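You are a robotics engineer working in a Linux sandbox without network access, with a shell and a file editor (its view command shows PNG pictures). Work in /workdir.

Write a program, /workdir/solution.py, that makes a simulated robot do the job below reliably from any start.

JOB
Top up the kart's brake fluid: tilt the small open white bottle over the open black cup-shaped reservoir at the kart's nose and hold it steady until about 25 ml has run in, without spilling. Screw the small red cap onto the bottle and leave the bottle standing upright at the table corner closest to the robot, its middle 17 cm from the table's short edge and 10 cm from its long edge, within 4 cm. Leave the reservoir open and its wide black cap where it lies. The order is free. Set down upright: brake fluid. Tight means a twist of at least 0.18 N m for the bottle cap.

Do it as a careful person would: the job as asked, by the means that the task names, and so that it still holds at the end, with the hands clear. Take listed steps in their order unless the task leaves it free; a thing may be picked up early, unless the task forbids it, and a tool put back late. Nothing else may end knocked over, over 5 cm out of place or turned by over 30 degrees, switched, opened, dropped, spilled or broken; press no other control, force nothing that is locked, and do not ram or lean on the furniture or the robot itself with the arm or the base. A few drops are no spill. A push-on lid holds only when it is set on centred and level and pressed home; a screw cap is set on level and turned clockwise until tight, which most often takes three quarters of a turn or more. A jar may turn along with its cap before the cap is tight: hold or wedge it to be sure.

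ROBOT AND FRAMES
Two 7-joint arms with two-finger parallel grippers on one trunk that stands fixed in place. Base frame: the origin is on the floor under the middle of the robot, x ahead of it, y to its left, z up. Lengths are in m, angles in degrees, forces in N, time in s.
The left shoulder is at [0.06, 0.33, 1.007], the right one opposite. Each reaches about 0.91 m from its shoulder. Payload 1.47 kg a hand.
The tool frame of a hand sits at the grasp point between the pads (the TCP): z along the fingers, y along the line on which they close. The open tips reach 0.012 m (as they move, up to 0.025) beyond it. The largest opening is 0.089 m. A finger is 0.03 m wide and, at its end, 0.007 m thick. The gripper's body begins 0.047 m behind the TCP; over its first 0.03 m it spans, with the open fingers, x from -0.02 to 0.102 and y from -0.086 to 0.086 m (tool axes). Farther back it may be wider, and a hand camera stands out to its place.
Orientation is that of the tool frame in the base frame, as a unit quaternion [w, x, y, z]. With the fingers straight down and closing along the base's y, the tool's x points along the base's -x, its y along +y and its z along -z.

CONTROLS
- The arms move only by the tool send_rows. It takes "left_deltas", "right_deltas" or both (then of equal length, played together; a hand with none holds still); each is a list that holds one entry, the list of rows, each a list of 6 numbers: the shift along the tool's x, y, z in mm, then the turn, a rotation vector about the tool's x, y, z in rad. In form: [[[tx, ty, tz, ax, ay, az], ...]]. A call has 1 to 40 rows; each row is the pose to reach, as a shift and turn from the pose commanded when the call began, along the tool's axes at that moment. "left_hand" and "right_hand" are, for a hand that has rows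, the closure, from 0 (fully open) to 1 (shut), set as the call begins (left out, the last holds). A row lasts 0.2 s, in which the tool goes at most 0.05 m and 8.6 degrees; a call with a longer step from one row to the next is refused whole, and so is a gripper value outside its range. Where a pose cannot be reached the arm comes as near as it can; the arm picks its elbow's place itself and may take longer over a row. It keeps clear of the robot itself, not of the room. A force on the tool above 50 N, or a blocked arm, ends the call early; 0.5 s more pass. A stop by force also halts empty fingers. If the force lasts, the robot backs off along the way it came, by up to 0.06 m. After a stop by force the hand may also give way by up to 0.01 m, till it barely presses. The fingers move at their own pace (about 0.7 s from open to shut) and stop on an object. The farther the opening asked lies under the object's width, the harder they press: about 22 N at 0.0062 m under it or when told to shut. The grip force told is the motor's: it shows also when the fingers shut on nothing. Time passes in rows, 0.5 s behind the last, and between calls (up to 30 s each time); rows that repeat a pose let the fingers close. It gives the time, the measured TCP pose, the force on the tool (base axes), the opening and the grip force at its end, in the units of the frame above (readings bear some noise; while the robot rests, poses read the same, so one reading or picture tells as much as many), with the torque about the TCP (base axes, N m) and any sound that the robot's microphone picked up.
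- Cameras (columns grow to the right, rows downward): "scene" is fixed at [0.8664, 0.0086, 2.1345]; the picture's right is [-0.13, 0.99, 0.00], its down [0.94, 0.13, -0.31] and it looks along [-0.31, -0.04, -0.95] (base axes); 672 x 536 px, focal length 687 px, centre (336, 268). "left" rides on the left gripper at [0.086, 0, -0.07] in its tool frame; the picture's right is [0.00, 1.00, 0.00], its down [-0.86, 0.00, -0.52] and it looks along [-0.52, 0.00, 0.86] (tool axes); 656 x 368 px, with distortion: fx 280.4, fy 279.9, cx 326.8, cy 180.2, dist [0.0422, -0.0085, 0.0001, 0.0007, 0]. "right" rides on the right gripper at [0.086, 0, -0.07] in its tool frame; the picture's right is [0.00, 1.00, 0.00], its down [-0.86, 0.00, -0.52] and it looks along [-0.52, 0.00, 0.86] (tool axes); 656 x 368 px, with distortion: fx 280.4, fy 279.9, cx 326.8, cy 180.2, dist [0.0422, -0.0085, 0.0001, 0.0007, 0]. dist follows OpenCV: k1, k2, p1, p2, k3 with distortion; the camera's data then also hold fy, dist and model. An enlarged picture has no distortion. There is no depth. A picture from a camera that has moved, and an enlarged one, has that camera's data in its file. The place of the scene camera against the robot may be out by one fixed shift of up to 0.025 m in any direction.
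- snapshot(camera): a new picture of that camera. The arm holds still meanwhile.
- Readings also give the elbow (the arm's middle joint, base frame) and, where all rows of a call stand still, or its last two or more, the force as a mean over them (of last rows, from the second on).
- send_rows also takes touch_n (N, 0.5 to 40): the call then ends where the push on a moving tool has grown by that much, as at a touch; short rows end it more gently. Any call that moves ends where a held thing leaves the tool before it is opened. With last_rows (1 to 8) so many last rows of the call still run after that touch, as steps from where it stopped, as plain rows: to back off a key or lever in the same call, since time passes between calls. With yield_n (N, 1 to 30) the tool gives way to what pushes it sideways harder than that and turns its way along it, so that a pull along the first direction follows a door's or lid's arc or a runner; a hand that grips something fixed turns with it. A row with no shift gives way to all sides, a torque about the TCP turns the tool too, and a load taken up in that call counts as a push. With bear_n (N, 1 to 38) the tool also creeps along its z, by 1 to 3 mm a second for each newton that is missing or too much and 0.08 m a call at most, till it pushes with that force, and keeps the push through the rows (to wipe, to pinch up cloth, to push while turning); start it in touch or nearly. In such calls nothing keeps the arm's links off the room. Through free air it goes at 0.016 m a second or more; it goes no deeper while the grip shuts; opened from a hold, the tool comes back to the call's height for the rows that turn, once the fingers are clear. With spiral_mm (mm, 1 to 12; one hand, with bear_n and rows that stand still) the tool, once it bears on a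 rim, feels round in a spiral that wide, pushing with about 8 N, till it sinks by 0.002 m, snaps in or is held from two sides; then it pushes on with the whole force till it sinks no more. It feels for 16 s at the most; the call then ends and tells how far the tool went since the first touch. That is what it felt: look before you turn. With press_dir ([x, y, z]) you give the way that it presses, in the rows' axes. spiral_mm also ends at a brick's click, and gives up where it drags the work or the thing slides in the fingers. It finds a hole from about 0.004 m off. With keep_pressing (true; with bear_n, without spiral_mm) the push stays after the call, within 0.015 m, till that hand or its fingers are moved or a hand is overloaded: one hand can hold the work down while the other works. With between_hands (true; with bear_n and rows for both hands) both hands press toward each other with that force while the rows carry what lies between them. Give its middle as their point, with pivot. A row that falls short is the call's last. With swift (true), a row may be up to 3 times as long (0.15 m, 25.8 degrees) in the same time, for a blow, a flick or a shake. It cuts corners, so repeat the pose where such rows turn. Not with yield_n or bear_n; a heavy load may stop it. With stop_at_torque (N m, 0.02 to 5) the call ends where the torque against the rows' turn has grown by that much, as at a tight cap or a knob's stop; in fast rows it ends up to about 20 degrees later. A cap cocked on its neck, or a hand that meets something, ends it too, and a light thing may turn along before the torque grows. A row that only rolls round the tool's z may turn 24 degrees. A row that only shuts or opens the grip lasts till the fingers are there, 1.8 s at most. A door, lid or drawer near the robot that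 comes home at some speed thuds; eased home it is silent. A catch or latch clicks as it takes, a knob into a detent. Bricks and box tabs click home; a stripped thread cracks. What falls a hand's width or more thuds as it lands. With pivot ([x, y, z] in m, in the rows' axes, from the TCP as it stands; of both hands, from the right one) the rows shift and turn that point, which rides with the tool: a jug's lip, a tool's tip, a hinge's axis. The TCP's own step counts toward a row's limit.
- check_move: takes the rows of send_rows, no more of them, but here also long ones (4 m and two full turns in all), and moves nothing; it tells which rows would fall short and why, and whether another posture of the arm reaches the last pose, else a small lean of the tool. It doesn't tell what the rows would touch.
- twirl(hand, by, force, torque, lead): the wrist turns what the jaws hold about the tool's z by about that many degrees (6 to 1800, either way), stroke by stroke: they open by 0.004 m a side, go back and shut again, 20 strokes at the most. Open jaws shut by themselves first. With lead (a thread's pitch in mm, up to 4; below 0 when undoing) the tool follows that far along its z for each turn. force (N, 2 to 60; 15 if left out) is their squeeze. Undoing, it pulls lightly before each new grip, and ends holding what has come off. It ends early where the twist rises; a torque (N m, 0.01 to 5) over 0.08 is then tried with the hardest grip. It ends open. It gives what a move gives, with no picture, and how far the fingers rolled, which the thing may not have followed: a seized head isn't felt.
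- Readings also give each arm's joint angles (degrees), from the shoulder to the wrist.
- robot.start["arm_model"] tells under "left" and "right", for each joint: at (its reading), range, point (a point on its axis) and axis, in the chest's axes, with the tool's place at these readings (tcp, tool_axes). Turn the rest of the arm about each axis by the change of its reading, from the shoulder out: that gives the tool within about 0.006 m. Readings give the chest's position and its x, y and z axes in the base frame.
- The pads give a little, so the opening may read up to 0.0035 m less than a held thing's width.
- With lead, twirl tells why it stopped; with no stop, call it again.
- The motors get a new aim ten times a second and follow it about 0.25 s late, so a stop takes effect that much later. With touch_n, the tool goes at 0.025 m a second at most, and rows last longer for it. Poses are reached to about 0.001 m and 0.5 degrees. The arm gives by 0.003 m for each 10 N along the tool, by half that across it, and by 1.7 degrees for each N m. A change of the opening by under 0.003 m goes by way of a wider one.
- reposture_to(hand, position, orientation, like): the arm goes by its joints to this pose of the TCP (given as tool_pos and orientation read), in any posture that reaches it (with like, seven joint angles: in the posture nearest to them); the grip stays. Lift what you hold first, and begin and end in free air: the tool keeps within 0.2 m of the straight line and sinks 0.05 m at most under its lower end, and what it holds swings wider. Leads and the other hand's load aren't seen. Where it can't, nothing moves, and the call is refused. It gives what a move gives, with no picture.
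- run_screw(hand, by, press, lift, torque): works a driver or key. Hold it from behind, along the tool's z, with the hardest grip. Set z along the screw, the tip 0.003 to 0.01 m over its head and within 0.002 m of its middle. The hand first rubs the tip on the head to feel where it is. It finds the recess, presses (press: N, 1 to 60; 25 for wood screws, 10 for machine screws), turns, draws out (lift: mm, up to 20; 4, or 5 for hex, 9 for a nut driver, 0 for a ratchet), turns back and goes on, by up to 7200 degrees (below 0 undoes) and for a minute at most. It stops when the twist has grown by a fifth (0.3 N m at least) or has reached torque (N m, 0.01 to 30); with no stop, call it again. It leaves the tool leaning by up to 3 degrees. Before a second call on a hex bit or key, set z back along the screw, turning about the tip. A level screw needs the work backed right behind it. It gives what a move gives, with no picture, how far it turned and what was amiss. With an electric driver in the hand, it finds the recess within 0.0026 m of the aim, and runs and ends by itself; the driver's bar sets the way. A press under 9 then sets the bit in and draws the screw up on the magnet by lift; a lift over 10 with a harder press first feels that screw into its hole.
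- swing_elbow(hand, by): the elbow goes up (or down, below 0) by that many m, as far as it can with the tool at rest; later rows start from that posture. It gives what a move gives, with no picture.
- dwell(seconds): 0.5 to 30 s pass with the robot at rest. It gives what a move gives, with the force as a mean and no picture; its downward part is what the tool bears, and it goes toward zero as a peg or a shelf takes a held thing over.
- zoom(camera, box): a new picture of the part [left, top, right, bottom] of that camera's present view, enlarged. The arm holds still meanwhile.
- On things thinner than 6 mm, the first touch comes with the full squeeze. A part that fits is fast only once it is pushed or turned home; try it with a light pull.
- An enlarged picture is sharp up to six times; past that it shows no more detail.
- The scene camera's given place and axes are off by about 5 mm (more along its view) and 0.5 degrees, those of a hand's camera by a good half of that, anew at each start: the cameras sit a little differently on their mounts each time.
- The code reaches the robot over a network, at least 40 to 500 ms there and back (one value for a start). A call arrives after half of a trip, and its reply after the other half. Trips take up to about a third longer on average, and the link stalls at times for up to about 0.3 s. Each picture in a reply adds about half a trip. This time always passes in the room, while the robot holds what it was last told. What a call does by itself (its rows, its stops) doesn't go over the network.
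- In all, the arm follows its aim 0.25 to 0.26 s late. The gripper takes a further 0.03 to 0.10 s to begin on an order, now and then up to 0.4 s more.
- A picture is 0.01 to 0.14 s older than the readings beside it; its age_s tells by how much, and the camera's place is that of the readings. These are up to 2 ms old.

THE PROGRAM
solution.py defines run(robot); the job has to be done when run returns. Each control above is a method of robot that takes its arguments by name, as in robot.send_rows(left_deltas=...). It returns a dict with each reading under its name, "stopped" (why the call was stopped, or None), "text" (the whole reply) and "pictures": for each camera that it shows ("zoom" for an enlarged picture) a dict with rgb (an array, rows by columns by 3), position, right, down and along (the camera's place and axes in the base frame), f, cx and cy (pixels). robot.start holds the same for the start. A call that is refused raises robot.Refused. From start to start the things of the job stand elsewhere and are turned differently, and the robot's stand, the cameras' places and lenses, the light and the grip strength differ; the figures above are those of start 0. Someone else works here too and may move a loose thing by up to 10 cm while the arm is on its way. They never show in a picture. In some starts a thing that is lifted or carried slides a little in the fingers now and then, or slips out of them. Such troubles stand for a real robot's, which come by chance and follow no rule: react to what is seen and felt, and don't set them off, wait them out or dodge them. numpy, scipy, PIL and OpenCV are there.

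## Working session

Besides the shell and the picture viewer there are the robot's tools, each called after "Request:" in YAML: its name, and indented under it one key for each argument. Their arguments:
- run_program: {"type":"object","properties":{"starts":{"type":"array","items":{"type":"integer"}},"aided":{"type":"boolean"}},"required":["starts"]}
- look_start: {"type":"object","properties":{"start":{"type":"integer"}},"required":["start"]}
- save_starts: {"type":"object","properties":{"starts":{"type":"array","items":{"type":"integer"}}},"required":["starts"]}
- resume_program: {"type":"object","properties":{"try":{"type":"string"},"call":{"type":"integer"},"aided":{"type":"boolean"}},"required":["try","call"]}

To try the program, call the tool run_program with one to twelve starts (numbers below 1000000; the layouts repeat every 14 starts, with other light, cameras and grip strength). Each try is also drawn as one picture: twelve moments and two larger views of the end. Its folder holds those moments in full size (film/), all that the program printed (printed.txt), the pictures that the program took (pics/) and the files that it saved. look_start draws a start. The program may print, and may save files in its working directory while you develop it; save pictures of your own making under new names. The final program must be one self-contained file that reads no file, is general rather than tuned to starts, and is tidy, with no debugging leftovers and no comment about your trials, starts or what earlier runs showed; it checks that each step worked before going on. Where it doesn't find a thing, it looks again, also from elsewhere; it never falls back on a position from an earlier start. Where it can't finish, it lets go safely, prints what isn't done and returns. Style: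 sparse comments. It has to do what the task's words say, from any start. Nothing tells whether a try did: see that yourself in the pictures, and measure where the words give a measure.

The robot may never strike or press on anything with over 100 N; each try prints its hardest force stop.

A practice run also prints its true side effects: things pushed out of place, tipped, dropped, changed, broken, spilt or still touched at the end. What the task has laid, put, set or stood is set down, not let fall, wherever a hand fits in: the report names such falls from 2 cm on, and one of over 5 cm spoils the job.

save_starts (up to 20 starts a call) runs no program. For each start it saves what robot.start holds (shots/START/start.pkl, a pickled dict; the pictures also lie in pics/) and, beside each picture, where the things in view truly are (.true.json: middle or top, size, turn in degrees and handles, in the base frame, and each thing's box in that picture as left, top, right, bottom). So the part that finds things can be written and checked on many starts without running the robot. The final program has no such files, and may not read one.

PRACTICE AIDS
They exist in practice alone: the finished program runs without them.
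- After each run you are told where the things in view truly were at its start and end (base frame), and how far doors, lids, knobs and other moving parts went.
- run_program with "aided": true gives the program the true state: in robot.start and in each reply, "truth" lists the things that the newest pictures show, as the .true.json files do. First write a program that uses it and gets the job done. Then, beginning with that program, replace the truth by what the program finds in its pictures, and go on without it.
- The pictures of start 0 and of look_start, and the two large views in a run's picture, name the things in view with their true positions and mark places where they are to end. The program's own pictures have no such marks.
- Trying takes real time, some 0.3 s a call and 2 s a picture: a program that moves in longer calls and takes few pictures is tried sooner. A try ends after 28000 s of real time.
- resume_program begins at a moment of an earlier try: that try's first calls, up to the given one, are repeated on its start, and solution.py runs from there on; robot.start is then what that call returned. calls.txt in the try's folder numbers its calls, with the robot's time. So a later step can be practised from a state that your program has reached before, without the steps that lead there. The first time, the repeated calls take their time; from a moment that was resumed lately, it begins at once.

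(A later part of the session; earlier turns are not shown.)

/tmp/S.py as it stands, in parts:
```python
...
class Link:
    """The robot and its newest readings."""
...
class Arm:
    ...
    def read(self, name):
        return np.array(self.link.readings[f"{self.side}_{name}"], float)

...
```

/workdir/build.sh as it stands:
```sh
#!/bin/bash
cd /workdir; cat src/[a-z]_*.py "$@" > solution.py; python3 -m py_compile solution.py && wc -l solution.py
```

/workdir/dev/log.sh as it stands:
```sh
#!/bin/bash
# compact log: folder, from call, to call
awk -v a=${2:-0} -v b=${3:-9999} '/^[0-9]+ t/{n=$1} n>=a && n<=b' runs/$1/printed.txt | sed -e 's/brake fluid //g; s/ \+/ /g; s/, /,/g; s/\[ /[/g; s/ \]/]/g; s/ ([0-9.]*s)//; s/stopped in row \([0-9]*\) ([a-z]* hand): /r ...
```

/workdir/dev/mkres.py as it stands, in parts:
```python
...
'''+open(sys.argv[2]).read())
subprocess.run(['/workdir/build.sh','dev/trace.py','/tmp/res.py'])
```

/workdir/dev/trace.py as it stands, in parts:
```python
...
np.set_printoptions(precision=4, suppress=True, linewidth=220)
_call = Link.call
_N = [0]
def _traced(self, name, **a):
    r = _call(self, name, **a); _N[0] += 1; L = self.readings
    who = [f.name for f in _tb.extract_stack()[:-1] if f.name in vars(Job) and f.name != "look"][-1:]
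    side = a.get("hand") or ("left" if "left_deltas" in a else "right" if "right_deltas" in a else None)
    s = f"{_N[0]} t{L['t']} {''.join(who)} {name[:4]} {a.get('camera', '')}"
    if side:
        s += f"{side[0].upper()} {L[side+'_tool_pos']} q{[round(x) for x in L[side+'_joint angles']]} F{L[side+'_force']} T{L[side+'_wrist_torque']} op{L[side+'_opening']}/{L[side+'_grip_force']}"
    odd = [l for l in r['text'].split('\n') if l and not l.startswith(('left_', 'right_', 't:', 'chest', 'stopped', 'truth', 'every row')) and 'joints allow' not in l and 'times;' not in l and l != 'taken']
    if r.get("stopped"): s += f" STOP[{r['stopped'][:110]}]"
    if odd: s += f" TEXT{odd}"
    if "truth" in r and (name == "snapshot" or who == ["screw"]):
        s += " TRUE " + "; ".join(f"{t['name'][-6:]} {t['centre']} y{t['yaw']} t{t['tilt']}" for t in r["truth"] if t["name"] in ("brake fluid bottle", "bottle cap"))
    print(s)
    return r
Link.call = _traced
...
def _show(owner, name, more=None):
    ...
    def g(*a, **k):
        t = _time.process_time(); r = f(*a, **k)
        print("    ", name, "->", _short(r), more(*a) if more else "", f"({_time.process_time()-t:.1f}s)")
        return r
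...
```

Request:
run_program:
  starts: [11,4,3,5,6,7]
  aided: true

```text
start 11: the program ran to its end; ended at 206 s after 132 calls; force stops 0; side effects: none; picture: runs/018_start11/film.png
truly, at the start (base frame, m): brake fluid bottle middle [0.451, -0.01, 0.98], turned -144.0 degrees; brake fluid reservoir middle [0.63, 0.155, 1.152], turned -45.0 degrees; build table front strip top [0.651, -0.368, 0.92], turned -45.0 degrees; near front hub middle [0.708, -0.222, 1.09], turned to -0.0 degrees (shut 0.0, open 360.0)
truly, at the end (base frame, m): brake fluid bottle middle [0.471, -0.188, 0.98], turned -156.0 degrees; brake fluid reservoir middle [0.63, 0.155, 1.152], turned -45.0 degrees; build table front strip top [0.651, -0.368, 0.92], turned -45.0 degrees; bottle cap middle [0.471, -0.188, 1.034], turned -169.0 degrees; near front hub middle [0.708, -0.222, 1.09], turned to -0.0 degrees (shut 0.0, open 360.0); near tie rod middle [0.701, -0.05, 1.074], turned to -0.0 degrees (shut -20.0, open 20.0); near front spindle middle [0.726, -0.157, 1.076], turned to -0.0 degrees (shut -27.0, open 27.0); brake pedal middle [0.787, -0.002, 1.12], turned to -0.0 degrees (shut 0.0, open 14.0)
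truly, parts that move: near front hub turns from 0 (shut) to 360 (open) degrees: -0 at the start, -0 to -0 on the way, -0 at the end; near front spindle turns from -27 (shut) to 27 (open) degrees: -0 at the start, -0 to -0 on the way, -0 at the end; near tie rod turns from -20 (shut) to 20 (open) degrees: -0 at the start, -0 to -0 on the way, -0 at the end; brake pedal turns from 0 (shut) to 14 (open) degrees: -0 at the start, -0 to -0 on the way, -0 at the end; throttle pedal turns from 0 (shut) to 14 (open) degrees: -0 at the start, -0 to -0 on the way, -0 at the end; far tie rod turns from -20 (shut) to 20 (open) degrees: -0 at the start, -0 to -0 on the way, -0 at the end
, 3, 76, 89] F[1.6, 2.7, 3.8] T[0.1, -0.01, 0.18] op0.0342/28.0 TRUE bottle [0.471, -0.187, 0.98] y-156.0 t0; le cap [0.471, -0.187, 1.034] y-153.0 t0
120 t188.3 screw send R [0.471, -0.1859, 1.0524] q[-3, -9, 20, 112, 4, 76, 104] F[0.5, 1.9, 1.6] T[0.05, 0.04, -0.24] op0.0342/28.2 STOP[stopped in row 4 (right hand): the torque grew by the amount asked; the commanded pose is now the measured one] TRUE bottle [0.471, -0.187, 0.98] y-155.0 t0; le cap [0.471, -0.187, 1.034] y-168.0 t0
121 t189.4 screw send R [0.4712, -0.1854, 1.0521] q[-3, -9, 20, 112, 3, 76, 106] F[0.2, -1.2, 0.9] T[-0.07, 0.02, 0.33] op0.0342/27.9 TRUE bottle [0.471, -0.187, 0.98] y-156.0 t0; le cap [0.471, -0.187, 1.034] y-170.0 t0
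122 t190.8 clear_right send R [0.4712, -0.1854, 1.0521] q[-3, -9, 20, 112, 3, 76, 106] F[-0.5, 0.3, -0.2] T[0.01, -0.02, 0.03] op0.0578/0.1
123 t192.1 clear_right send R [0.4708, -0.1858, 1.0874] q[-3, -9, 20, 106, 3, 82, 106] F[-0.6, 0.0, 0.0] T[-0.02, 0.0, 0.02] op0.0578/0.1
124 t193.4 clear_right send R [0.4605, -0.2089, 1.11] q[-4, -12, 18, 106, 4, 86, 103] F[-0.2, 0.0, 0.5] T[0.0, 0.0, -0.01] op0.0578/0.0
125 t195.7 clear_right repo R [0.4538, -0.2305, 1.134] q[1, -13, 11, 103, 2, 90, 42] F[0.2, 0.8, 0.5] T[-0.01, -0.03, 0.0] op0.0578/0.2
126 t197.8 clear_right repo R [0.4446, -0.2534, 1.1575] q[2, -14, 8, 100, 1, 94, -21] F[0.1, 0.1, 0.2] T[-0.01, -0.02, 0.0] op0.0578/0.0
127 t200.0 clear_right repo R [0.4334, -0.2763, 1.1794] q[5, -16, 2, 98, 0, 98, -83] F[0.3, 0.3, -0.3] T[-0.04, 0.02, 0.04] op0.0578/0.1
128 t202.1 clear_right repo R [0.4198, -0.3004, 1.2001] q[9, -17, -3, 95, -1, 102, -144] F[-0.2, -0.2, 0.7] T[-0.02, -0.04, -0.02] op0.0578/0.0
129 t202.1 check_cap snap left TRUE bottle [0.471, -0.188, 0.98] y-156.0 t0; le cap [0.471, -0.188, 1.034] y-169.0 t0
     check_bottle -> [ 0.4731 -0.1888  1.0404] held [-0.05   -0.0006  0.0032] [ 0.996   0.005  -0.0891] q0.90 (0.0s)
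     see_cap -> foot [ 0.4738 -0.189   1.0243] axis [ 0.0057 -0.0067] q0.85  (0.0s)
130 t203.6 release_bottle send L [0.4742, -0.1893, 0.9705] q[22, 26, 42, 120, -141, 61, 142] F[0.1, 0.2, 0.9] T[0.02, 0.03, 0.0] op0.0886/0.1
131 t205.9 back_off send L [0.3681, -0.1343, 1.0999] q[21, -14, 44, 134, -116, 40, 138] F[0.6, 0.6, -0.3] T[0.01, 0.0, -0.04] op0.0886/0.1
132 t205.9 see_bottle snap left TRUE bottle [0.471, -0.188, 0.98] y-156.0 t0; le cap [0.471, -0.188, 1.034] y-169.0 t0
     find_bottle -> foot [ 0.4728 -0.1875  0.9228] axis [-0. -0.] q0.88  (0.2s)
Done: 26 ml have run in.

start 4: the program ran to its end; ended at 218 s after 138 calls; force stops 0; side effects: none; picture: runs/018_start4/film.png
truly, at the start (base frame, m): brake fluid bottle middle [0.571, -0.197, 0.98], turned -75.0 degrees; brake fluid reservoir middle [0.595, 0.12, 1.152], turned -45.0 degrees; build table front strip top [0.615, -0.403, 0.92], turned -45.0 degrees
truly, at the end (base frame, m): brake fluid bottle middle [0.44, -0.233, 0.98], turned -85.0 degrees; brake fluid reservoir middle [0.595, 0.12, 1.152], turned -45.0 degrees; build table front strip top [0.615, -0.403, 0.92], turned -45.0 degrees; bottle cap middle [0.44, -0.233, 1.034], turned -169.0 degrees; near front hub middle [0.673, -0.257, 1.09], turned to -0.0 degrees (shut 0.0, open 360.0); near front spindle middle [0.691, -0.192, 1.076], turned to -0.0 degrees (shut -27.0, open 27.0); near tie rod middle [0.665, -0.085, 1.074], turned to -0.0 degrees (shut -20.0, open 20.0); brake pedal middle [0.751, -0.037, 1.12], turned to -0.0 degrees (shut 0.0, open 14.0)
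truly, parts that move: near front hub turns from 0 (shut) to 360 (open) degrees: -0 at the start, -0 to -0 on the way, -0 at the end; near front spindle turns from -27 (shut) to 27 (open) degrees: -0 at the start, -0 to -0 on the way, -0 at the end; near tie rod turns from -20 (shut) to 20 (open) degrees: -0 at the start, -0 to -0 on the way, -0 at the end; brake pedal turns from 0 (shut) to 14 (open) degrees: -0 at the start, -0 to -0 on the way, -0 at the end; throttle pedal turns from 0 (shut) to 14 (open) degrees: -0 at the start, -0 to -0 on the way, -0 at the end; far tie rod turns from -20 (shut) to 20 (open) degrees: -0 at the start, -0 to -0 on the way, -0 at the end
.7, 4.3] T[-0.09, 0.04, 0.12] op0.0347/23.8 TRUE bottle [0.44, -0.233, 0.98] y-85.0 t0; le cap [0.44, -0.233, 1.034] y-154.0 t0
126 t198.8 screw send R [0.4396, -0.2317, 1.0529] q[-23, -20, 32, 120, 11, 78, 100] F[0.9, 1.3, 0.4] T[0.03, -0.01, -0.27] op0.0347/23.6 STOP[stopped in row 4 (right hand): the torque grew by the amount asked; the commanded pose is now the measured one] TRUE bottle [0.44, -0.233, 0.98] y-84.0 t0; le cap [0.439, -0.233, 1.034] y-168.0 t0
127 t200.0 screw send R [0.4395, -0.2319, 1.0529] q[-24, -20, 32, 120, 11, 78, 102] F[0.7, -0.5, 0.0] T[-0.03, 0.01, 0.32] op0.0347/24.0 TRUE bottle [0.439, -0.233, 0.98] y-85.0 t0; le cap [0.439, -0.233, 1.034] y-170.0 t0
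128 t201.2 clear_right send R [0.4396, -0.2319, 1.0528] q[-24, -20, 32, 120, 11, 78, 103] F[-0.2, 0.4, 0.0] T[0.01, 0.05, 0.02] op0.0582/0.0
129 t202.6 clear_right send R [0.4393, -0.2331, 1.0885] q[-24, -20, 32, 114, 10, 84, 103] F[-0.4, -0.8, 0.2] T[0.01, -0.01, 0.0] op0.0582/0.0
130 t203.8 clear_right send R [0.4357, -0.2455, 1.1103] q[-24, -21, 30, 111, 10, 87, 101] F[-0.1, 0.5, -0.2] T[-0.03, -0.03, 0.0] op0.0582/0.0
131 t205.9 clear_right repo R [0.4321, -0.2556, 1.1384] q[-14, -19, 20, 107, 7, 91, 41] F[0.3, -0.3, 0.6] T[-0.03, -0.01, 0.0] op0.0582/0.0
132 t208.1 clear_right repo R [0.4279, -0.2683, 1.1625] q[-8, -19, 13, 103, 5, 94, -22] F[-0.4, 0.0, -0.1] T[0.01, -0.02, 0.01] op0.0582/0.1
133 t210.3 clear_right repo R [0.4242, -0.2828, 1.1823] q[1, -18, 4, 99, 2, 98, -83] F[0.0, 1.0, 0.3] T[0.0, 0.01, 0.03] op0.0582/0.1
134 t212.4 clear_right repo R [0.4204, -0.3001, 1.1999] q[10, -17, -4, 96, -1, 101, -144] F[-0.1, -0.4, 0.7] T[-0.01, -0.01, 0.02] op0.0582/0.1
135 t212.4 check_cap snap left TRUE bottle [0.44, -0.233, 0.98] y-85.0 t0; le cap [0.44, -0.233, 1.034] y-169.0 t0
     check_bottle -> [ 0.4381 -0.232   1.0402] held [-0.052   0.0004  0.0044] [ 0.9975 -0.0009 -0.0714] q0.80 (0.7s)
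     see_cap -> foot [ 0.4386 -0.2324  1.0241] axis [ 0.0055 -0.0017] q0.78  (0.1s)
136 t215.0 release_bottle send L [0.4373, -0.2312, 0.9725] q[25, 28, 44, 118, -143, 62, 140] F[0.0, 0.6, -0.4] T[-0.02, -0.03, -0.03] op0.0888/0.0
137 t217.4 back_off send L [0.3366, -0.1678, 1.1005] q[22, -12, 48, 132, -118, 40, 139] F[0.0, 0.2, 0.4] T[-0.01, -0.04, -0.02] op0.0888/0.0
138 t217.4 see_bottle snap left TRUE bottle [0.44, -0.233, 0.98] y-85.0 t0; le cap [0.44, -0.233, 1.034] y-169.0 t0
     find_bottle -> foot [ 0.436  -0.2313  0.9229] axis [-0.  0.] q0.84  (0.1s)
Done: 26 ml have run in.

start 3: the program ran to its end; ended at 207 s after 137 calls; force stops 0; side effects: none; picture: runs/018_start3/film.png
truly, at the start (base frame, m): brake fluid bottle middle [0.56, -0.12, 0.98], turned -113.0 degrees; brake fluid reservoir middle [0.595, 0.12, 1.152], turned -45.0 degrees; build table front strip top [0.615, -0.403, 0.92], turned -45.0 degrees; near front hub middle [0.673, -0.258, 1.09], turned to -0.0 degrees (shut 0.0, open 360.0); near front spindle middle [0.691, -0.192, 1.076], turned to -0.0 degrees (shut -27.0, open 27.0); near tie rod middle [0.665, -0.086, 1.074], turned to -0.0 degrees (shut -20.0, open 20.0)
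truly, at the end (base frame, m): brake fluid bottle middle [0.433, -0.224, 0.98], turned -135.0 degrees; brake fluid reservoir middle [0.595, 0.12, 1.152], turned -45.0 degrees; build table front strip top [0.615, -0.403, 0.92], turned -45.0 degrees; bottle cap middle [0.433, -0.224, 1.034], turned -176.0 degrees; near front hub middle [0.673, -0.258, 1.09], turned to -0.0 degrees (shut 0.0, open 360.0); near front spindle middle [0.691, -0.192, 1.076], turned to -0.0 degrees (shut -27.0, open 27.0); near tie rod middle [0.665, -0.086, 1.074], turned to -0.0 degrees (shut -20.0, open 20.0); brake pedal middle [0.751, -0.037, 1.12], turned to -0.0 degrees (shut 0.0, open 14.0)
truly, parts that move: near front hub turns from 0 (shut) to 360 (open) degrees: -0 at the start, -0 to -0 on the way, -0 at the end; near front spindle turns from -27 (shut) to 27 (open) degrees: -0 at the start, -0 to -0 on the way, -0 at the end; near tie rod turns from -20 (shut) to 20 (open) degrees: -0 at the start, -0 to -0 on the way, -0 at the end; brake pedal turns from 0 (shut) to 14 (open) degrees: -0 at the start, -0 to -0 on the way, -0 at the end; throttle pedal turns from 0 (shut) to 14 (open) degrees: -0 at the start, -0 to -0 on the way, -0 at the end; far tie rod turns from -20 (shut) to 20 (open) degrees: -0 at the start, -0 to -0 on the way, -0 at the end
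, -0.03, -0.32] op0.0344/24.0 STOP[stopped in row 4 (right hand): the torque grew by the amount asked; the commanded pose is now the measured one] TRUE bottle [0.433, -0.224, 0.98] y-134.0 t0; le cap [0.434, -0.224, 1.034] y-172.0 t0
125 t187.8 screw send R [0.4335, -0.2205, 1.0515] q[-22, -22, 33, 121, 12, 78, 103] F[0.6, -1.9, 0.0] T[-0.1, -0.04, 0.28] op0.0344/23.8 TRUE bottle [0.433, -0.223, 0.98] y-135.0 t0; le cap [0.433, -0.223, 1.034] y-174.0 t0
126 t189.0 screw send R [0.4335, -0.2207, 1.0515] q[-23, -22, 33, 121, 12, 78, 106] F[0.8, -1.5, -0.3] T[-0.04, -0.04, 0.31] op0.0344/24.1 TRUE bottle [0.433, -0.223, 0.98] y-135.0 t0; le cap [0.433, -0.224, 1.034] y-177.0 t0
127 t190.2 clear_right send R [0.4335, -0.2207, 1.0515] q[-23, -22, 33, 121, 12, 78, 106] F[-0.5, 0.9, -0.8] T[0.04, 0.01, 0.02] op0.0577/0.0
128 t191.5 clear_right send R [0.4342, -0.2209, 1.0861] q[-23, -21, 32, 115, 11, 83, 106] F[-0.4, 0.5, 0.3] T[0.03, 0.03, 0.0] op0.0577/0.1
129 t192.7 clear_right send R [0.4318, -0.2367, 1.111] q[-24, -22, 30, 112, 11, 87, 104] F[0.9, -0.7, -1.2] T[0.02, 0.01, 0.02] op0.0577/0.0
130 t194.8 clear_right repo R [0.4283, -0.2486, 1.1383] q[-13, -20, 20, 108, 7, 91, 43] F[0.2, -1.3, -0.8] T[-0.02, 0.0, 0.02] op0.0577/0.0
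131 t197.0 clear_right repo R [0.4253, -0.2638, 1.1632] q[-9, -19, 14, 104, 5, 94, -20] F[-0.1, 0.2, 0.3] T[0.0, 0.03, -0.02] op0.0577/0.1
132 t199.2 clear_right repo R [0.4222, -0.2815, 1.1834] q[1, -18, 5, 99, 2, 98, -82] F[-0.2, 0.0, -0.4] T[0.05, 0.0, -0.03] op0.0577/0.1
133 t201.4 clear_right repo R [0.4197, -0.3003, 1.2] q[10, -17, -4, 95, -1, 102, -144] F[0.5, -1.1, -0.6] T[0.01, -0.01, -0.03] op0.0577/0.1
134 t201.4 check_cap snap left TRUE bottle [0.433, -0.224, 0.98] y-135.0 t0; le cap [0.433, -0.224, 1.034] y-176.0 t0
     check_bottle -> [ 0.4301 -0.2221  1.0401] held [-0.0521 -0.0002  0.0052] [ 0.9965  0.0034 -0.0835] q0.81 (0.0s)
     see_cap -> foot [ 0.4309 -0.2226  1.0241] axis [ 0.0065 -0.0087] q0.79  (0.1s)
135 t203.4 release_bottle send L [0.4294, -0.2213, 0.9724] q[24, 26, 44, 120, -142, 61, 141] F[-0.2, -0.5, 0.7] T[0.03, 0.02, 0.01] op0.089/0.0
136 t206.6 back_off send L [0.3301, -0.1564, 1.1003] q[22, -15, 46, 134, -117, 38, 140] F[-0.5, -0.1, -0.1] T[-0.05, 0.0, -0.02] op0.089/0.0
137 t206.6 see_bottle snap left TRUE bottle [0.433, -0.224, 0.98] y-135.0 t0; le cap [0.433, -0.224, 1.034] y-176.0 t0
     find_bottle -> foot [ 0.4289 -0.2198  0.9224] axis [-0.0001 -0.    ] q0.86  (0.1s)
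Done: 27 ml have run in.

start 5: the program ran to its end; ended at 230 s after 134 calls; force stops 0; side effects: none; picture: runs/018_start5/film.png
truly, at the start (base frame, m): brake fluid bottle middle [0.429, -0.1, 0.98], turned -26.0 degrees; brake fluid reservoir middle [0.63, 0.155, 1.152], turned -45.0 degrees; build table front strip top [0.651, -0.368, 0.92], turned -45.0 degrees; near front hub middle [0.708, -0.222, 1.09], turned to -0.0 degrees (shut 0.0, open 360.0)
truly, at the end (base frame, m): brake fluid bottle middle [0.475, -0.19, 0.98], turned -30.0 degrees; brake fluid reservoir middle [0.63, 0.155, 1.152], turned -45.0 degrees; build table front strip top [0.651, -0.368, 0.92], turned -45.0 degrees; bottle cap middle [0.475, -0.19, 1.034], turned -174.0 degrees; near front hub middle [0.708, -0.222, 1.09], turned to -0.0 degrees (shut 0.0, open 360.0); near tie rod middle [0.701, -0.05, 1.074], turned to -0.0 degrees (shut -20.0, open 20.0); near front spindle middle [0.726, -0.157, 1.076], turned to -0.0 degrees (shut -27.0, open 27.0); brake pedal middle [0.787, -0.002, 1.12], turned to -0.0 degrees (shut 0.0, open 14.0)
truly, parts that move: near front hub turns from 0 (shut) to 360 (open) degrees: -0 at the start, -0 to -0 on the way, -0 at the end; near front spindle turns from -27 (shut) to 27 (open) degrees: -0 at the start, -0 to -0 on the way, -0 at the end; near tie rod turns from -20 (shut) to 20 (open) degrees: -0 at the start, -0 to -0 on the way, -0 at the end; brake pedal turns from 0 (shut) to 14 (open) degrees: -0 at the start, -0 to -0 on the way, -0 at the end; throttle pedal turns from 0 (shut) to 14 (open) degrees: -0 at the start, -0 to -0 on the way, -0 at the end; far tie rod turns from -20 (shut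) to 20 (open) degrees: -0 at the start, -0 to -0 on the way, -0 at the end
76, 104] F[0.6, -0.2, 1.2] T[0.02, 0.01, 0.3] op0.0344/27.3 TRUE bottle [0.475, -0.189, 0.98] y-29.0 t0; le cap [0.475, -0.189, 1.034] y-168.0 t0
122 t208.6 screw send R [0.4751, -0.1864, 1.0518] q[-1, -8, 19, 112, 3, 76, 112] F[0.3, 1.7, 0.0] T[0.08, -0.07, -0.08] op0.0344/27.6 STOP[stopped in row 3 (right hand): the torque grew by the amount asked; the commanded pose is now the measured one] TRUE bottle [0.475, -0.19, 0.98] y-29.0 t0; le cap [0.475, -0.19, 1.034] y-173.0 t0
123 t209.9 screw send R [0.475, -0.1859, 1.0519] q[-1, -9, 19, 112, 3, 76, 115] F[0.3, -2.1, 0.5] T[-0.01, -0.01, 0.33] op0.0344/27.2 TRUE bottle [0.475, -0.189, 0.98] y-30.0 t0; le cap [0.475, -0.189, 1.034] y-175.0 t0
124 t211.2 clear_right send R [0.475, -0.1857, 1.0519] q[-1, -9, 19, 112, 3, 76, 115] F[0.4, 0.5, -1.0] T[-0.01, -0.02, 0.01] op0.0572/0.0
125 t212.7 clear_right send R [0.4747, -0.1857, 1.0868] q[-1, -8, 19, 106, 3, 82, 116] F[-0.7, 0.1, 0.4] T[-0.05, 0.0, 0.02] op0.0572/0.1
126 t214.1 clear_right send R [0.4624, -0.2086, 1.1112] q[-2, -12, 17, 105, 4, 86, 112] F[-0.9, 0.4, 0.0] T[-0.02, 0.0, 0.02] op0.0572/0.1
127 t216.4 clear_right repo R [0.4549, -0.2302, 1.1357] q[2, -13, 10, 103, 2, 90, 49] F[-0.5, -0.7, -0.2] T[0.0, -0.01, 0.04] op0.0572/0.1
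128 t218.8 clear_right repo R [0.4455, -0.2533, 1.1581] q[4, -14, 6, 100, 1, 93, -16] F[0.7, 0.4, 0.0] T[0.03, -0.02, 0.03] op0.0572/0.1
129 t221.1 clear_right repo R [0.4342, -0.2765, 1.1796] q[7, -16, 1, 98, 0, 97, -80] F[0.4, -0.3, 0.5] T[0.0, 0.03, -0.02] op0.0572/0.0
130 t223.4 clear_right repo R [0.4198, -0.3002, 1.1997] q[7, -17, -2, 96, 0, 101, -144] F[-0.6, -0.3, 0.3] T[0.01, -0.04, 0.0] op0.0572/0.0
131 t223.4 check_cap snap left TRUE bottle [0.475, -0.19, 0.98] y-30.0 t0; le cap [0.475, -0.19, 1.034] y-174.0 t0
     check_bottle -> [ 0.4718 -0.1883  1.04  ] held [-0.0522 -0.0005  0.0042] [ 0.9964  0.0059 -0.0845] q0.82 (0.1s)
     see_cap -> foot [ 0.4726 -0.1886  1.0239] axis [ 0.0029 -0.0044] q0.87  (0.1s)
132 t225.9 release_bottle send L [0.4723, -0.1881, 0.9724] q[21, 25, 42, 121, -143, 60, 143] F[0.3, -0.2, 0.2] T[0.01, -0.01, -0.01] op0.0886/0.0
133 t229.1 back_off send L [0.3658, -0.1319, 1.0988] q[20, -15, 44, 134, -119, 38, 140] F[-0.2, -0.3, -0.2] T[0.0, 0.02, 0.02] op0.0886/0.0
134 t229.1 see_bottle snap left TRUE bottle [0.475, -0.19, 0.98] y-30.0 t0; le cap [0.475, -0.19, 1.034] y-174.0 t0
     find_bottle -> foot [ 0.4716 -0.1878  0.9228] axis [-0.0001 -0.    ] q0.89  (0.1s)
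Done: 23 ml have run in.

start 6: the program ran to its end; ended at 222 s after 136 calls; force stops 0; side effects: none; picture: runs/018_start6/film.png
truly, at the start (base frame, m): brake fluid bottle middle [0.545, -0.117, 0.98], turned 78.0 degrees; brake fluid reservoir middle [0.665, 0.12, 1.152], turned -45.0 degrees; build table front strip top [0.686, -0.403, 0.92], turned -45.0 degrees; near front hub middle [0.744, -0.258, 1.09], turned to -0.0 degrees (shut 0.0, open 360.0)
truly, at the end (base frame, m): brake fluid bottle middle [0.503, -0.228, 0.98], turned 70.0 degrees; brake fluid reservoir middle [0.665, 0.12, 1.152], turned -45.0 degrees; build table front strip top [0.686, -0.403, 0.92], turned -45.0 degrees; bottle cap middle [0.503, -0.228, 1.034], turned -163.0 degrees; near front hub middle [0.744, -0.258, 1.09], turned to -0.0 degrees (shut 0.0, open 360.0); near tie rod middle [0.736, -0.086, 1.074], turned to -0.0 degrees (shut -20.0, open 20.0); near front spindle middle [0.761, -0.192, 1.076], turned to -0.0 degrees (shut -27.0, open 27.0); brake pedal middle [0.822, -0.037, 1.12], turned to -0.0 degrees (shut 0.0, open 14.0)
truly, parts that move: near front hub turns from 0 (shut) to 360 (open) degrees: -0 at the start, -0 to -0 on the way, -0 at the end; near front spindle turns from -27 (shut) to 27 (open) degrees: -0 at the start, -0 to -0 on the way, -0 at the end; near tie rod turns from -20 (shut) to 20 (open) degrees: -0 at the start, -0 to -0 on the way, -0 at the end; brake pedal turns from 0 (shut) to 14 (open) degrees: -0 at the start, -0 to -0 on the way, -0 at the end; throttle pedal turns from 0 (shut) to 14 (open) degrees: -0 at the start, -0 to -0 on the way, -0 at the end; far tie rod turns from -20 (shut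) to 20 (open) degrees: -0 at the start, -0 to -0 on the way, -0 at the end
108, 1, 76, 89] F[-0.2, 1.4, 3.3] T[-0.02, 0.05, 0.12] op0.0352/27.7 TRUE bottle [0.504, -0.227, 0.98] y70.0 t0; le cap [0.504, -0.228, 1.034] y-149.0 t0
124 t202.7 screw send R [0.5028, -0.2272, 1.0525] q[1, -5, 11, 108, 1, 76, 103] F[0.7, 0.5, 1.1] T[-0.06, 0.0, -0.29] op0.0352/27.6 STOP[stopped in row 4 (right hand): the torque grew by the amount asked; the commanded pose is now the measured one] TRUE bottle [0.503, -0.228, 0.98] y70.0 t0; le cap [0.503, -0.228, 1.034] y-163.0 t0
125 t204.0 screw send R [0.5028, -0.2271, 1.0525] q[1, -5, 11, 108, 1, 76, 104] F[-0.4, 0.1, 0.1] T[-0.06, 0.0, 0.32] op0.0352/27.8 TRUE bottle [0.503, -0.228, 0.98] y69.0 t0; le cap [0.503, -0.228, 1.034] y-164.0 t0
126 t205.2 clear_right send R [0.5029, -0.2271, 1.0525] q[1, -5, 11, 108, 1, 76, 105] F[0.5, -0.1, -0.2] T[0.01, 0.0, 0.01] op0.0576/0.2
127 t206.7 clear_right send R [0.5037, -0.2256, 1.0874] q[1, -5, 11, 102, 1, 82, 105] F[0.4, 0.0, 0.4] T[0.0, 0.01, 0.01] op0.0576/0.1
128 t208.1 clear_right send R [0.4864, -0.241, 1.1097] q[0, -8, 10, 102, 2, 86, 103] F[-0.5, -0.9, -0.6] T[-0.06, -0.01, 0.01] op0.0576/0.1
129 t210.3 clear_right repo R [0.4729, -0.2558, 1.1336] q[4, -10, 6, 101, 1, 90, 42] F[-0.2, 0.9, -1.1] T[-0.01, -0.01, 0.01] op0.0576/0.0
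130 t212.6 clear_right repo R [0.457, -0.2708, 1.1569] q[4, -12, 4, 99, 1, 94, -21] F[-0.6, 0.5, -0.4] T[0.0, 0.02, -0.03] op0.0576/0.0
131 t214.8 clear_right repo R [0.4392, -0.285, 1.1792] q[6, -15, 1, 97, 0, 97, -83] F[-0.5, 0.2, -0.5] T[-0.02, -0.01, 0.01] op0.0576/0.0
132 t217.1 clear_right repo R [0.4199, -0.3002, 1.1998] q[10, -17, -4, 96, -1, 101, -144] F[-1.2, -0.5, 0.6] T[-0.01, 0.0, -0.02] op0.0576/0.0
133 t217.1 check_cap snap left TRUE bottle [0.503, -0.228, 0.98] y70.0 t0; le cap [0.503, -0.228, 1.034] y-163.0 t0
     check_bottle -> [ 0.5014 -0.2278  1.0403] held [-0.0497 -0.0002  0.0033] [ 0.9966  0.0044 -0.0822] q0.84 (0.0s)
     see_cap -> foot [ 0.5024 -0.228   1.0241] axis [ 0.0019 -0.0067] q0.83  (0.0s)
134 t219.1 release_bottle send L [0.5023, -0.2275, 0.9701] q[24, 34, 40, 109, -143, 59, 137] F[0.7, -0.4, 0.1] T[0.01, 0.0, 0.03] op0.0887/0.2
135 t221.5 back_off send L [0.3957, -0.1704, 1.1017] q[19, -3, 47, 126, -120, 44, 135] F[0.2, -0.2, 0.8] T[0.0, -0.01, 0.0] op0.0887/0.0
136 t221.5 see_bottle snap left TRUE bottle [0.503, -0.228, 0.98] y70.0 t0; le cap [0.503, -0.228, 1.034] y-163.0 t0
     find_bottle -> foot [ 0.5009 -0.2257  0.923 ] axis [-0.0001 -0.    ] q0.84  (0.1s)
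Done: 25 ml have run in.

start 7: the program ran to its end; ended at 193 s after 141 calls; force stops 0; side effects: none; picture: runs/018_start7/film.png
truly, at the start (base frame, m): brake fluid bottle middle [0.614, -0.112, 0.98], turned 114.0 degrees; brake fluid reservoir middle [0.665, 0.12, 1.152], turned -45.0 degrees; build table front strip top [0.686, -0.403, 0.92], turned -45.0 degrees; near front hub middle [0.744, -0.258, 1.09], turned to -0.0 degrees (shut 0.0, open 360.0)
truly, at the end (base frame, m): brake fluid bottle middle [0.502, -0.226, 0.98], turned 100.0 degrees; brake fluid reservoir middle [0.665, 0.12, 1.152], turned -45.0 degrees; build table front strip top [0.686, -0.403, 0.92], turned -45.0 degrees; bottle cap middle [0.502, -0.226, 1.034], turned -168.0 degrees; near front hub middle [0.744, -0.258, 1.09], turned to -0.0 degrees (shut 0.0, open 360.0); near tie rod middle [0.736, -0.086, 1.074], turned to -0.0 degrees (shut -20.0, open 20.0); near front spindle middle [0.761, -0.192, 1.076], turned to -0.0 degrees (shut -27.0, open 27.0); brake pedal middle [0.822, -0.037, 1.12], turned to -0.0 degrees (shut 0.0, open 14.0)
truly, parts that move: near front hub turns from 0 (shut) to 360 (open) degrees: -0 at the start, -0 to -0 on the way, -0 at the end; near front spindle turns from -27 (shut) to 27 (open) degrees: -0 at the start, -0 to -0 on the way, -0 at the end; near tie rod turns from -20 (shut) to 20 (open) degrees: -0 at the start, -0 to -0 on the way, -0 at the end; brake pedal turns from 0 (shut) to 14 (open) degrees: -0 at the start, -0 to -0 on the way, -0 at the end; throttle pedal turns from 0 (shut) to 14 (open) degrees: -0 at the start, -0 to -0 on the way, -0 at the end; far tie rod turns from -20 (shut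) to 20 (open) degrees: -0 at the start, -0 to -0 on the way, -0 at the end
9, 1, 77, 108] F[-1.0, 0.4, 0.3] T[0.0, 0.0, 0.3] op0.0349/28.3 TRUE bottle [0.502, -0.226, 0.98] y100.0 t0; le cap [0.502, -0.226, 1.034] y-168.0 t0
129 t176.4 screw send R [0.5012, -0.2297, 1.0524] q[-1, -5, 13, 108, 1, 77, 111] F[-0.6, 1.8, -0.1] T[-0.02, 0.09, -0.24] op0.0349/28.0 STOP[stopped in row 2 (right hand): the torque grew by the amount asked; the commanded pose is now the measured one] TRUE bottle [0.502, -0.227, 0.98] y100.0 t0; le cap [0.502, -0.227, 1.034] y-167.0 t0
130 t177.5 screw send R [0.5011, -0.2293, 1.0523] q[-1, -5, 13, 108, 1, 77, 113] F[0.1, -1.1, 0.2] T[-0.01, 0.01, 0.32] op0.0349/27.5 TRUE bottle [0.502, -0.226, 0.98] y99.0 t0; le cap [0.502, -0.226, 1.034] y-168.0 t0
131 t178.7 clear_right send R [0.5011, -0.2293, 1.0523] q[-1, -5, 13, 108, 1, 77, 114] F[-0.5, 0.0, -0.7] T[0.01, -0.01, 0.0] op0.0581/0.0
132 t180.0 clear_right send R [0.5008, -0.2294, 1.087] q[-1, -5, 13, 103, 1, 82, 114] F[-0.6, -0.1, -0.3] T[-0.01, -0.02, 0.0] op0.0581/0.0
133 t181.2 clear_right send R [0.4844, -0.2434, 1.1101] q[-2, -8, 12, 102, 2, 86, 112] F[-0.2, -0.5, -0.1] T[0.01, -0.06, -0.01] op0.0581/0.1
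134 t183.3 clear_right repo R [0.4705, -0.2573, 1.1349] q[2, -11, 7, 101, 1, 90, 48] F[0.6, 0.1, 0.3] T[-0.04, 0.03, 0.01] op0.0581/0.1
135 t185.4 clear_right repo R [0.4556, -0.2706, 1.1579] q[3, -13, 5, 99, 0, 94, -16] F[-0.7, 0.6, 0.5] T[0.02, -0.01, 0.01] op0.0581/0.0
136 t187.5 clear_right repo R [0.4383, -0.2852, 1.1798] q[5, -15, 2, 97, 0, 98, -80] F[-0.1, 0.1, -0.5] T[0.02, 0.02, 0.01] op0.0581/0.1
137 t189.6 clear_right repo R [0.4195, -0.3, 1.1996] q[8, -17, -2, 96, -1, 101, -144] F[0.2, 0.2, -0.2] T[0.01, -0.02, -0.01] op0.0581/0.2
138 t189.6 check_cap snap left TRUE bottle [0.502, -0.226, 0.98] y100.0 t0; le cap [0.502, -0.226, 1.034] y-168.0 t0
     check_bottle -> [ 0.5002 -0.2251  1.04  ] held [-0.0519 -0.0002  0.0057] [ 0.9957 -0.0019 -0.0923] q0.82 (0.0s)
     see_cap -> foot [ 0.5009 -0.2253  1.0242] axis [-0.0005 -0.004 ] q0.85  (0.0s)
139 t190.9 release_bottle send L [0.4994, -0.225, 0.9723] q[23, 33, 41, 110, -144, 58, 138] F[0.2, -0.2, 0.6] T[0.02, 0.02, 0.04] op0.089/0.0
140 t193.1 back_off send L [0.3938, -0.1671, 1.1003] q[18, -4, 47, 126, -121, 42, 136] F[0.4, -0.2, -0.1] T[0.0, -0.02, -0.01] op0.089/0.1
141 t193.1 see_bottle snap left TRUE bottle [0.502, -0.226, 0.98] y100.0 t0; le cap [0.502, -0.226, 1.034] y-168.0 t0
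     find_bottle -> foot [ 0.4994 -0.2238  0.9225] axis [-0. -0.] q0.85  (0.1s)
Done: 25 ml have run in.
```

```bash
cd /workdir && for d in runs/018_*; do echo == $d; grep -vE '^[0-9]+ t|^     ' $d/printed.txt; grep -E 'TEXT|STOP' $d/printed.txt | grep -v 'torque grew' | sed -e 's/q\[[^]]*\]//' | cut -c1-260; grep POURED $d/printed.txt | awk '{printf "%s/%s ", $5,$7}'; echo; done; ls runs/018_start5
```

```text
== runs/018_start11
Done: 26 ml have run in.
70 t94.7 set_down send L [0.4749, -0.1872, 0.9764]  F[-0.1, -0.5, 0.2] T[-0.03, -0.02, -0.04] op0.0582/27.3 STOP[stopped in row 5 (left hand): the force on the tool changed by as much as was asked; the commanded pose now li]
105 t147.5 seat_cap send R [0.4718, -0.1856, 1.0689]  F[0.0, 0.2, 1.1] T[0.0, -0.01, -0.02] op0.0348/27.8 STOP[stopped in row 4 (right hand): the force on the tool changed by as much as was asked; the commanded pose now l]
106 t165.6 seat_cap send R [0.4735, -0.1862, 1.0565]  F[-3.3, 0.6, 8.5] T[-0.08, 0.06, -0.06] op0.0348/28.1 TEXT['the right tool went since the first touch: [0.0015, 0.0002, -0.0001]']
-0.0/0.2 -0.0/75.2 -0.0/76.5 0.7/78.1 1.8/78.7 4.4/79.8 12.6/81.6 16.5/81.5 19.0/80.6 20.6/81.9 22.2/81.8 26.3/0.4 
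== runs/018_start3
Done: 27 ml have run in.
75 t109.3 set_down send L [0.4329, -0.2194, 0.9771]  F[0.1, 0.4, 0.1] T[0.02, 0.01, 0.0] op0.0582/21.1 STOP[stopped in row 4 (left hand): the force on the tool changed by as much as was asked; the commanded pose now li]
110 t164.0 seat_cap send R [0.4294, -0.218, 1.0566]  F[0.1, -0.1, 0.3] T[-0.03, 0.02, 0.0] op0.0348/23.8 STOP[stopped in row 7 (right hand): the force on the tool changed by as much as was asked; the commanded pose now l]
-0.2/1.5 0.2/75.3 0.2/76.7 0.2/77.8 -0.0/79.1 6.6/80.4 13.3/81.5 16.9/81.4 17.9/81.3 19.7/81.9 21.1/81.9 22.9/82.5 27.5/1.3 
== runs/018_start4
Done: 26 ml have run in.
79 t119.4 set_down send L [0.4405, -0.2303, 0.9799]  F[-0.1, -0.8, -0.4] T[-0.05, -0.04, -0.04] op0.0581/23.5 STOP[stopped in row 4 (left hand): the force on the tool changed by as much as was asked; the commanded pose now li]
112 t175.6 seat_cap send R [0.4388, -0.2319, 1.0525]  F[0.2, -0.2, 0.9] T[-0.03, 0.03, 0.02] op0.0343/23.9 STOP[stopped in row 7 (right hand): the force on the tool changed by as much as was asked; the commanded pose now l]
-0.0/0.8 -0.0/73.4 -0.0/74.7 -0.0/75.9 -0.2/76.9 -1.4/78.1 3.9/79.6 10.3/80.7 14.9/80.7 18.1/81.2 20.4/81.3 22.0/81.8 26.3/0.6 
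== runs/018_start5
Done: 23 ml have run in.
69 t119.4 set_down send L [0.4722, -0.1849, 0.9756]  F[0.4, -0.8, 0.0] T[0.0, 0.0, 0.03] op0.0581/27.9 STOP[stopped in row 5 (left hand): the force on the tool changed by as much as was asked; the commanded pose now li]
106 t181.6 seat_cap send R [0.4728, -0.1861, 1.0559]  F[0.8, 0.5, 0.1] T[-0.02, -0.04, -0.01] op0.0346/27.9 STOP[stopped in row 7 (right hand): the force on the tool changed by as much as was asked; the commanded pose now l]
-0.0/0.6 0.2/74.1 0.2/75.4 0.2/76.1 0.5/77.9 0.2/78.9 6.2/80.1 12.1/81.0 16.5/81.4 21.1/81.5 22.7/0.7 
== runs/018_start6
Done: 25 ml have run in.
74 t115.2 set_down send L [0.5051, -0.2275, 0.9769]  F[1.6, 0.1, -0.4] T[0.01, -0.03, -0.03] op0.0589/27.8 STOP[stopped in row 5 (left hand): the force on the tool changed by as much as was asked; the commanded pose now li]
109 t171.7 seat_cap send R [0.5034, -0.2244, 1.067]  F[-0.1, 0.5, 0.7] T[0.02, 0.05, 0.02] op0.0346/28.0 STOP[stopped in row 4 (right hand): the force on the tool changed by as much as was asked; the commanded pose now l]
110 t178.6 seat_cap send R [0.5022, -0.2271, 1.055]  F[0.9, 1.4, 0.1] T[0.04, 0.01, 0.01] op0.0346/27.6 STOP[stopped in row 1 (right hand): it sank and bears again, or is held from two sides; the commanded pose is now t] TEXT['the right tool went since the fir
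-0.5/0.3 -0.2/73.9 -0.5/75.6 -0.0/76.3 -0.2/77.9 1.8/78.6 4.1/80.0 11.9/81.3 16.9/81.7 20.4/81.7 24.5/0.3 
== runs/018_start7
Done: 25 ml have run in.
75 t99.2 set_down send L [0.4979, -0.2255, 0.979]  F[0.6, 0.4, -0.2] T[-0.06, -0.05, -0.01] op0.058/27.3 STOP[stopped in row 5 (left hand): the force on the tool changed by as much as was asked; the commanded pose now li]
112 t152.2 seat_cap send R [0.5011, -0.227, 1.0483]  F[-0.7, 0.4, -0.2] T[0.01, 0.11, 0.01] op0.0344/28.1 STOP[stopped in row 7 (right hand): the force on the tool changed by as much as was asked; the commanded pose now l]
-0.0/0.6 -0.2/74.6 -0.2/75.5 -0.0/77.1 -1.8/78.0 0.7/79.2 6.4/80.5 11.5/81.1 15.8/81.3 17.9/81.4 20.2/81.8 21.8/81.7 25.4/2.2 
calls.txt
film
film.png
pics
printed.txt
solution.py
```

View /workdir/runs/018_start5/film.png

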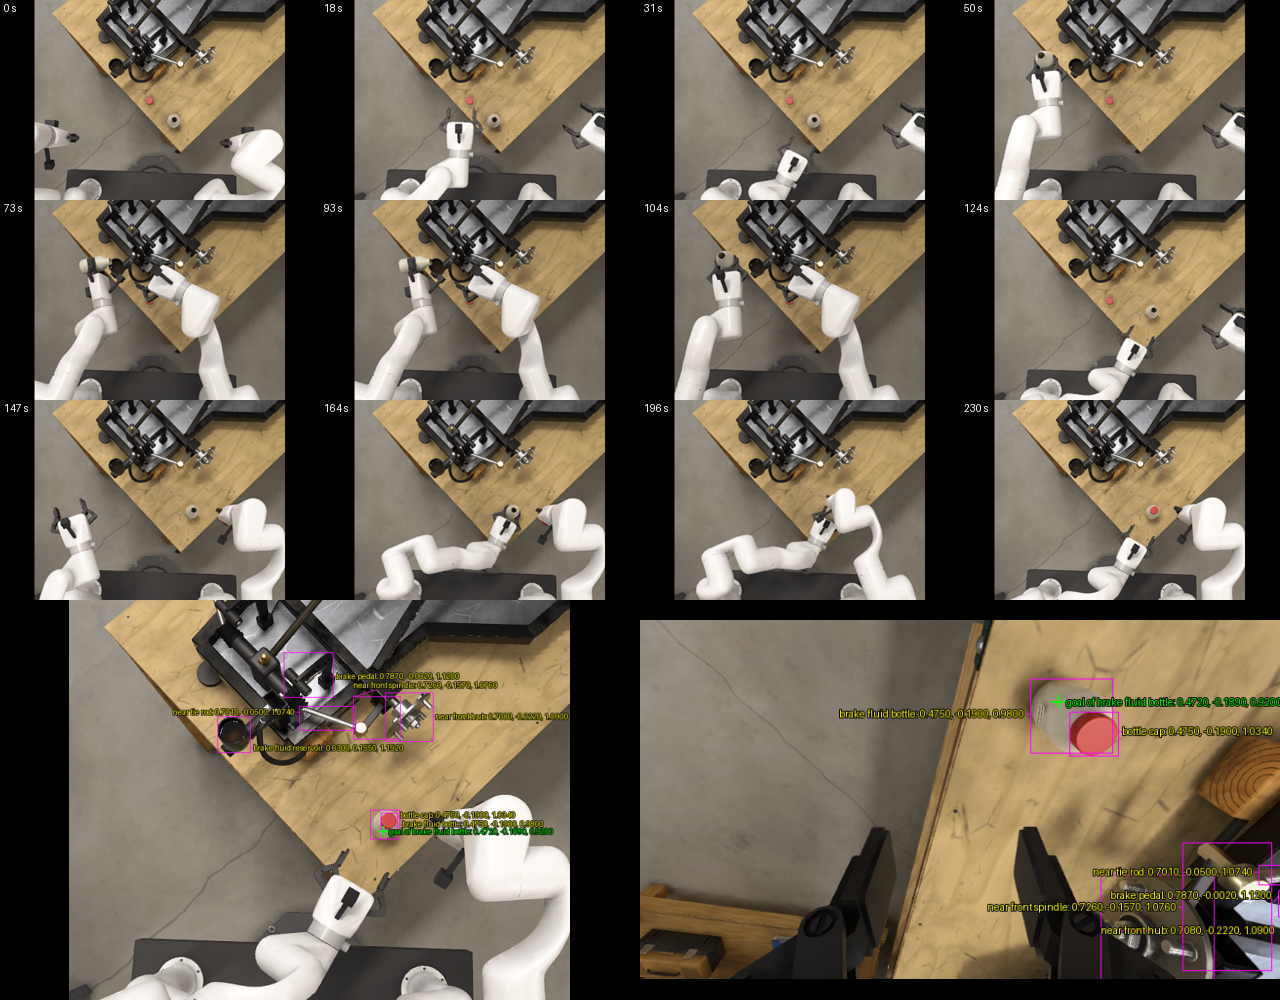

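```bash
cd /workdir && python3 - <<'E'
s=open('dev/trace.py').read()
s=s.replace("_call = Link.call\n","""_call = Link.call
import builtins as _b
def _log(*a):
    with open("trace.txt", "a") as f: _b.print(*a, file=f)
def print(*a):
    _b.print(*a); _log(*a)
""")
s=s.replace("    print(s)\n","    _log(s)\n").replace('        print("    ", name','        _log("    ", name')
open('dev/trace.py','w').write(s)
s=open('dev/log.sh').read().replace('runs/$1/printed.txt','$(ls runs/$1/trace.txt runs/$1/*/trace.txt runs/$1/printed.txt 2>/dev/null | sort -r | head -1)')
open('dev/log.sh','w').write(s)
E
./build.sh dev/trace.py; cat dev/db.py
```

```text
1102 solution.py
from off import *
import re,os
def records(run):
    """(picture path, who, camera, truth dict, following lines)"""
    d=f'/workdir/runs/{run}'
    files=sorted((f for f in glob.glob(d+'/pics/*.png') if not os.path.basename(f).startswith('000')),key=lambda f:int(os.path.basename(f).split('_')[0]))
    L=open(d+'/printed.txt').read().split('\n'); out=[]; k=0; last={}
    for i,l in enumerate(L):
        m=re.match(r'(\d+) t[\d.]+ (\w*) (send|repo)\w* ([LR]) (\[.*?\])',l)
        if m: last[m[4]]=np.array(json.loads(m[5]))
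        m=re.match(r'(\d+) t[\d.]+ (\w*) (snap|zoom)\w* (\w+)',l)
        if not m: continue
        T={}
        for n,c,y,t in re.findall(r'(bottle|le cap) (\[.*?\]) y(\S+) t(\d+)',l): T['B' if n=='bottle' else 'K']=(np.array(json.loads(c)),float(y),int(t))
        nxt=[]
        for l2 in L[i+1:]:
            if not l2.startswith('  '): break
            nxt.append(l2.strip())
        out.append(dict(run=run,call=int(m[1]),who=m[2],kind=m[3],cam=m[4],file=files[k],T=T,next=nxt,last=dict(last))); k+=1
    return out
```

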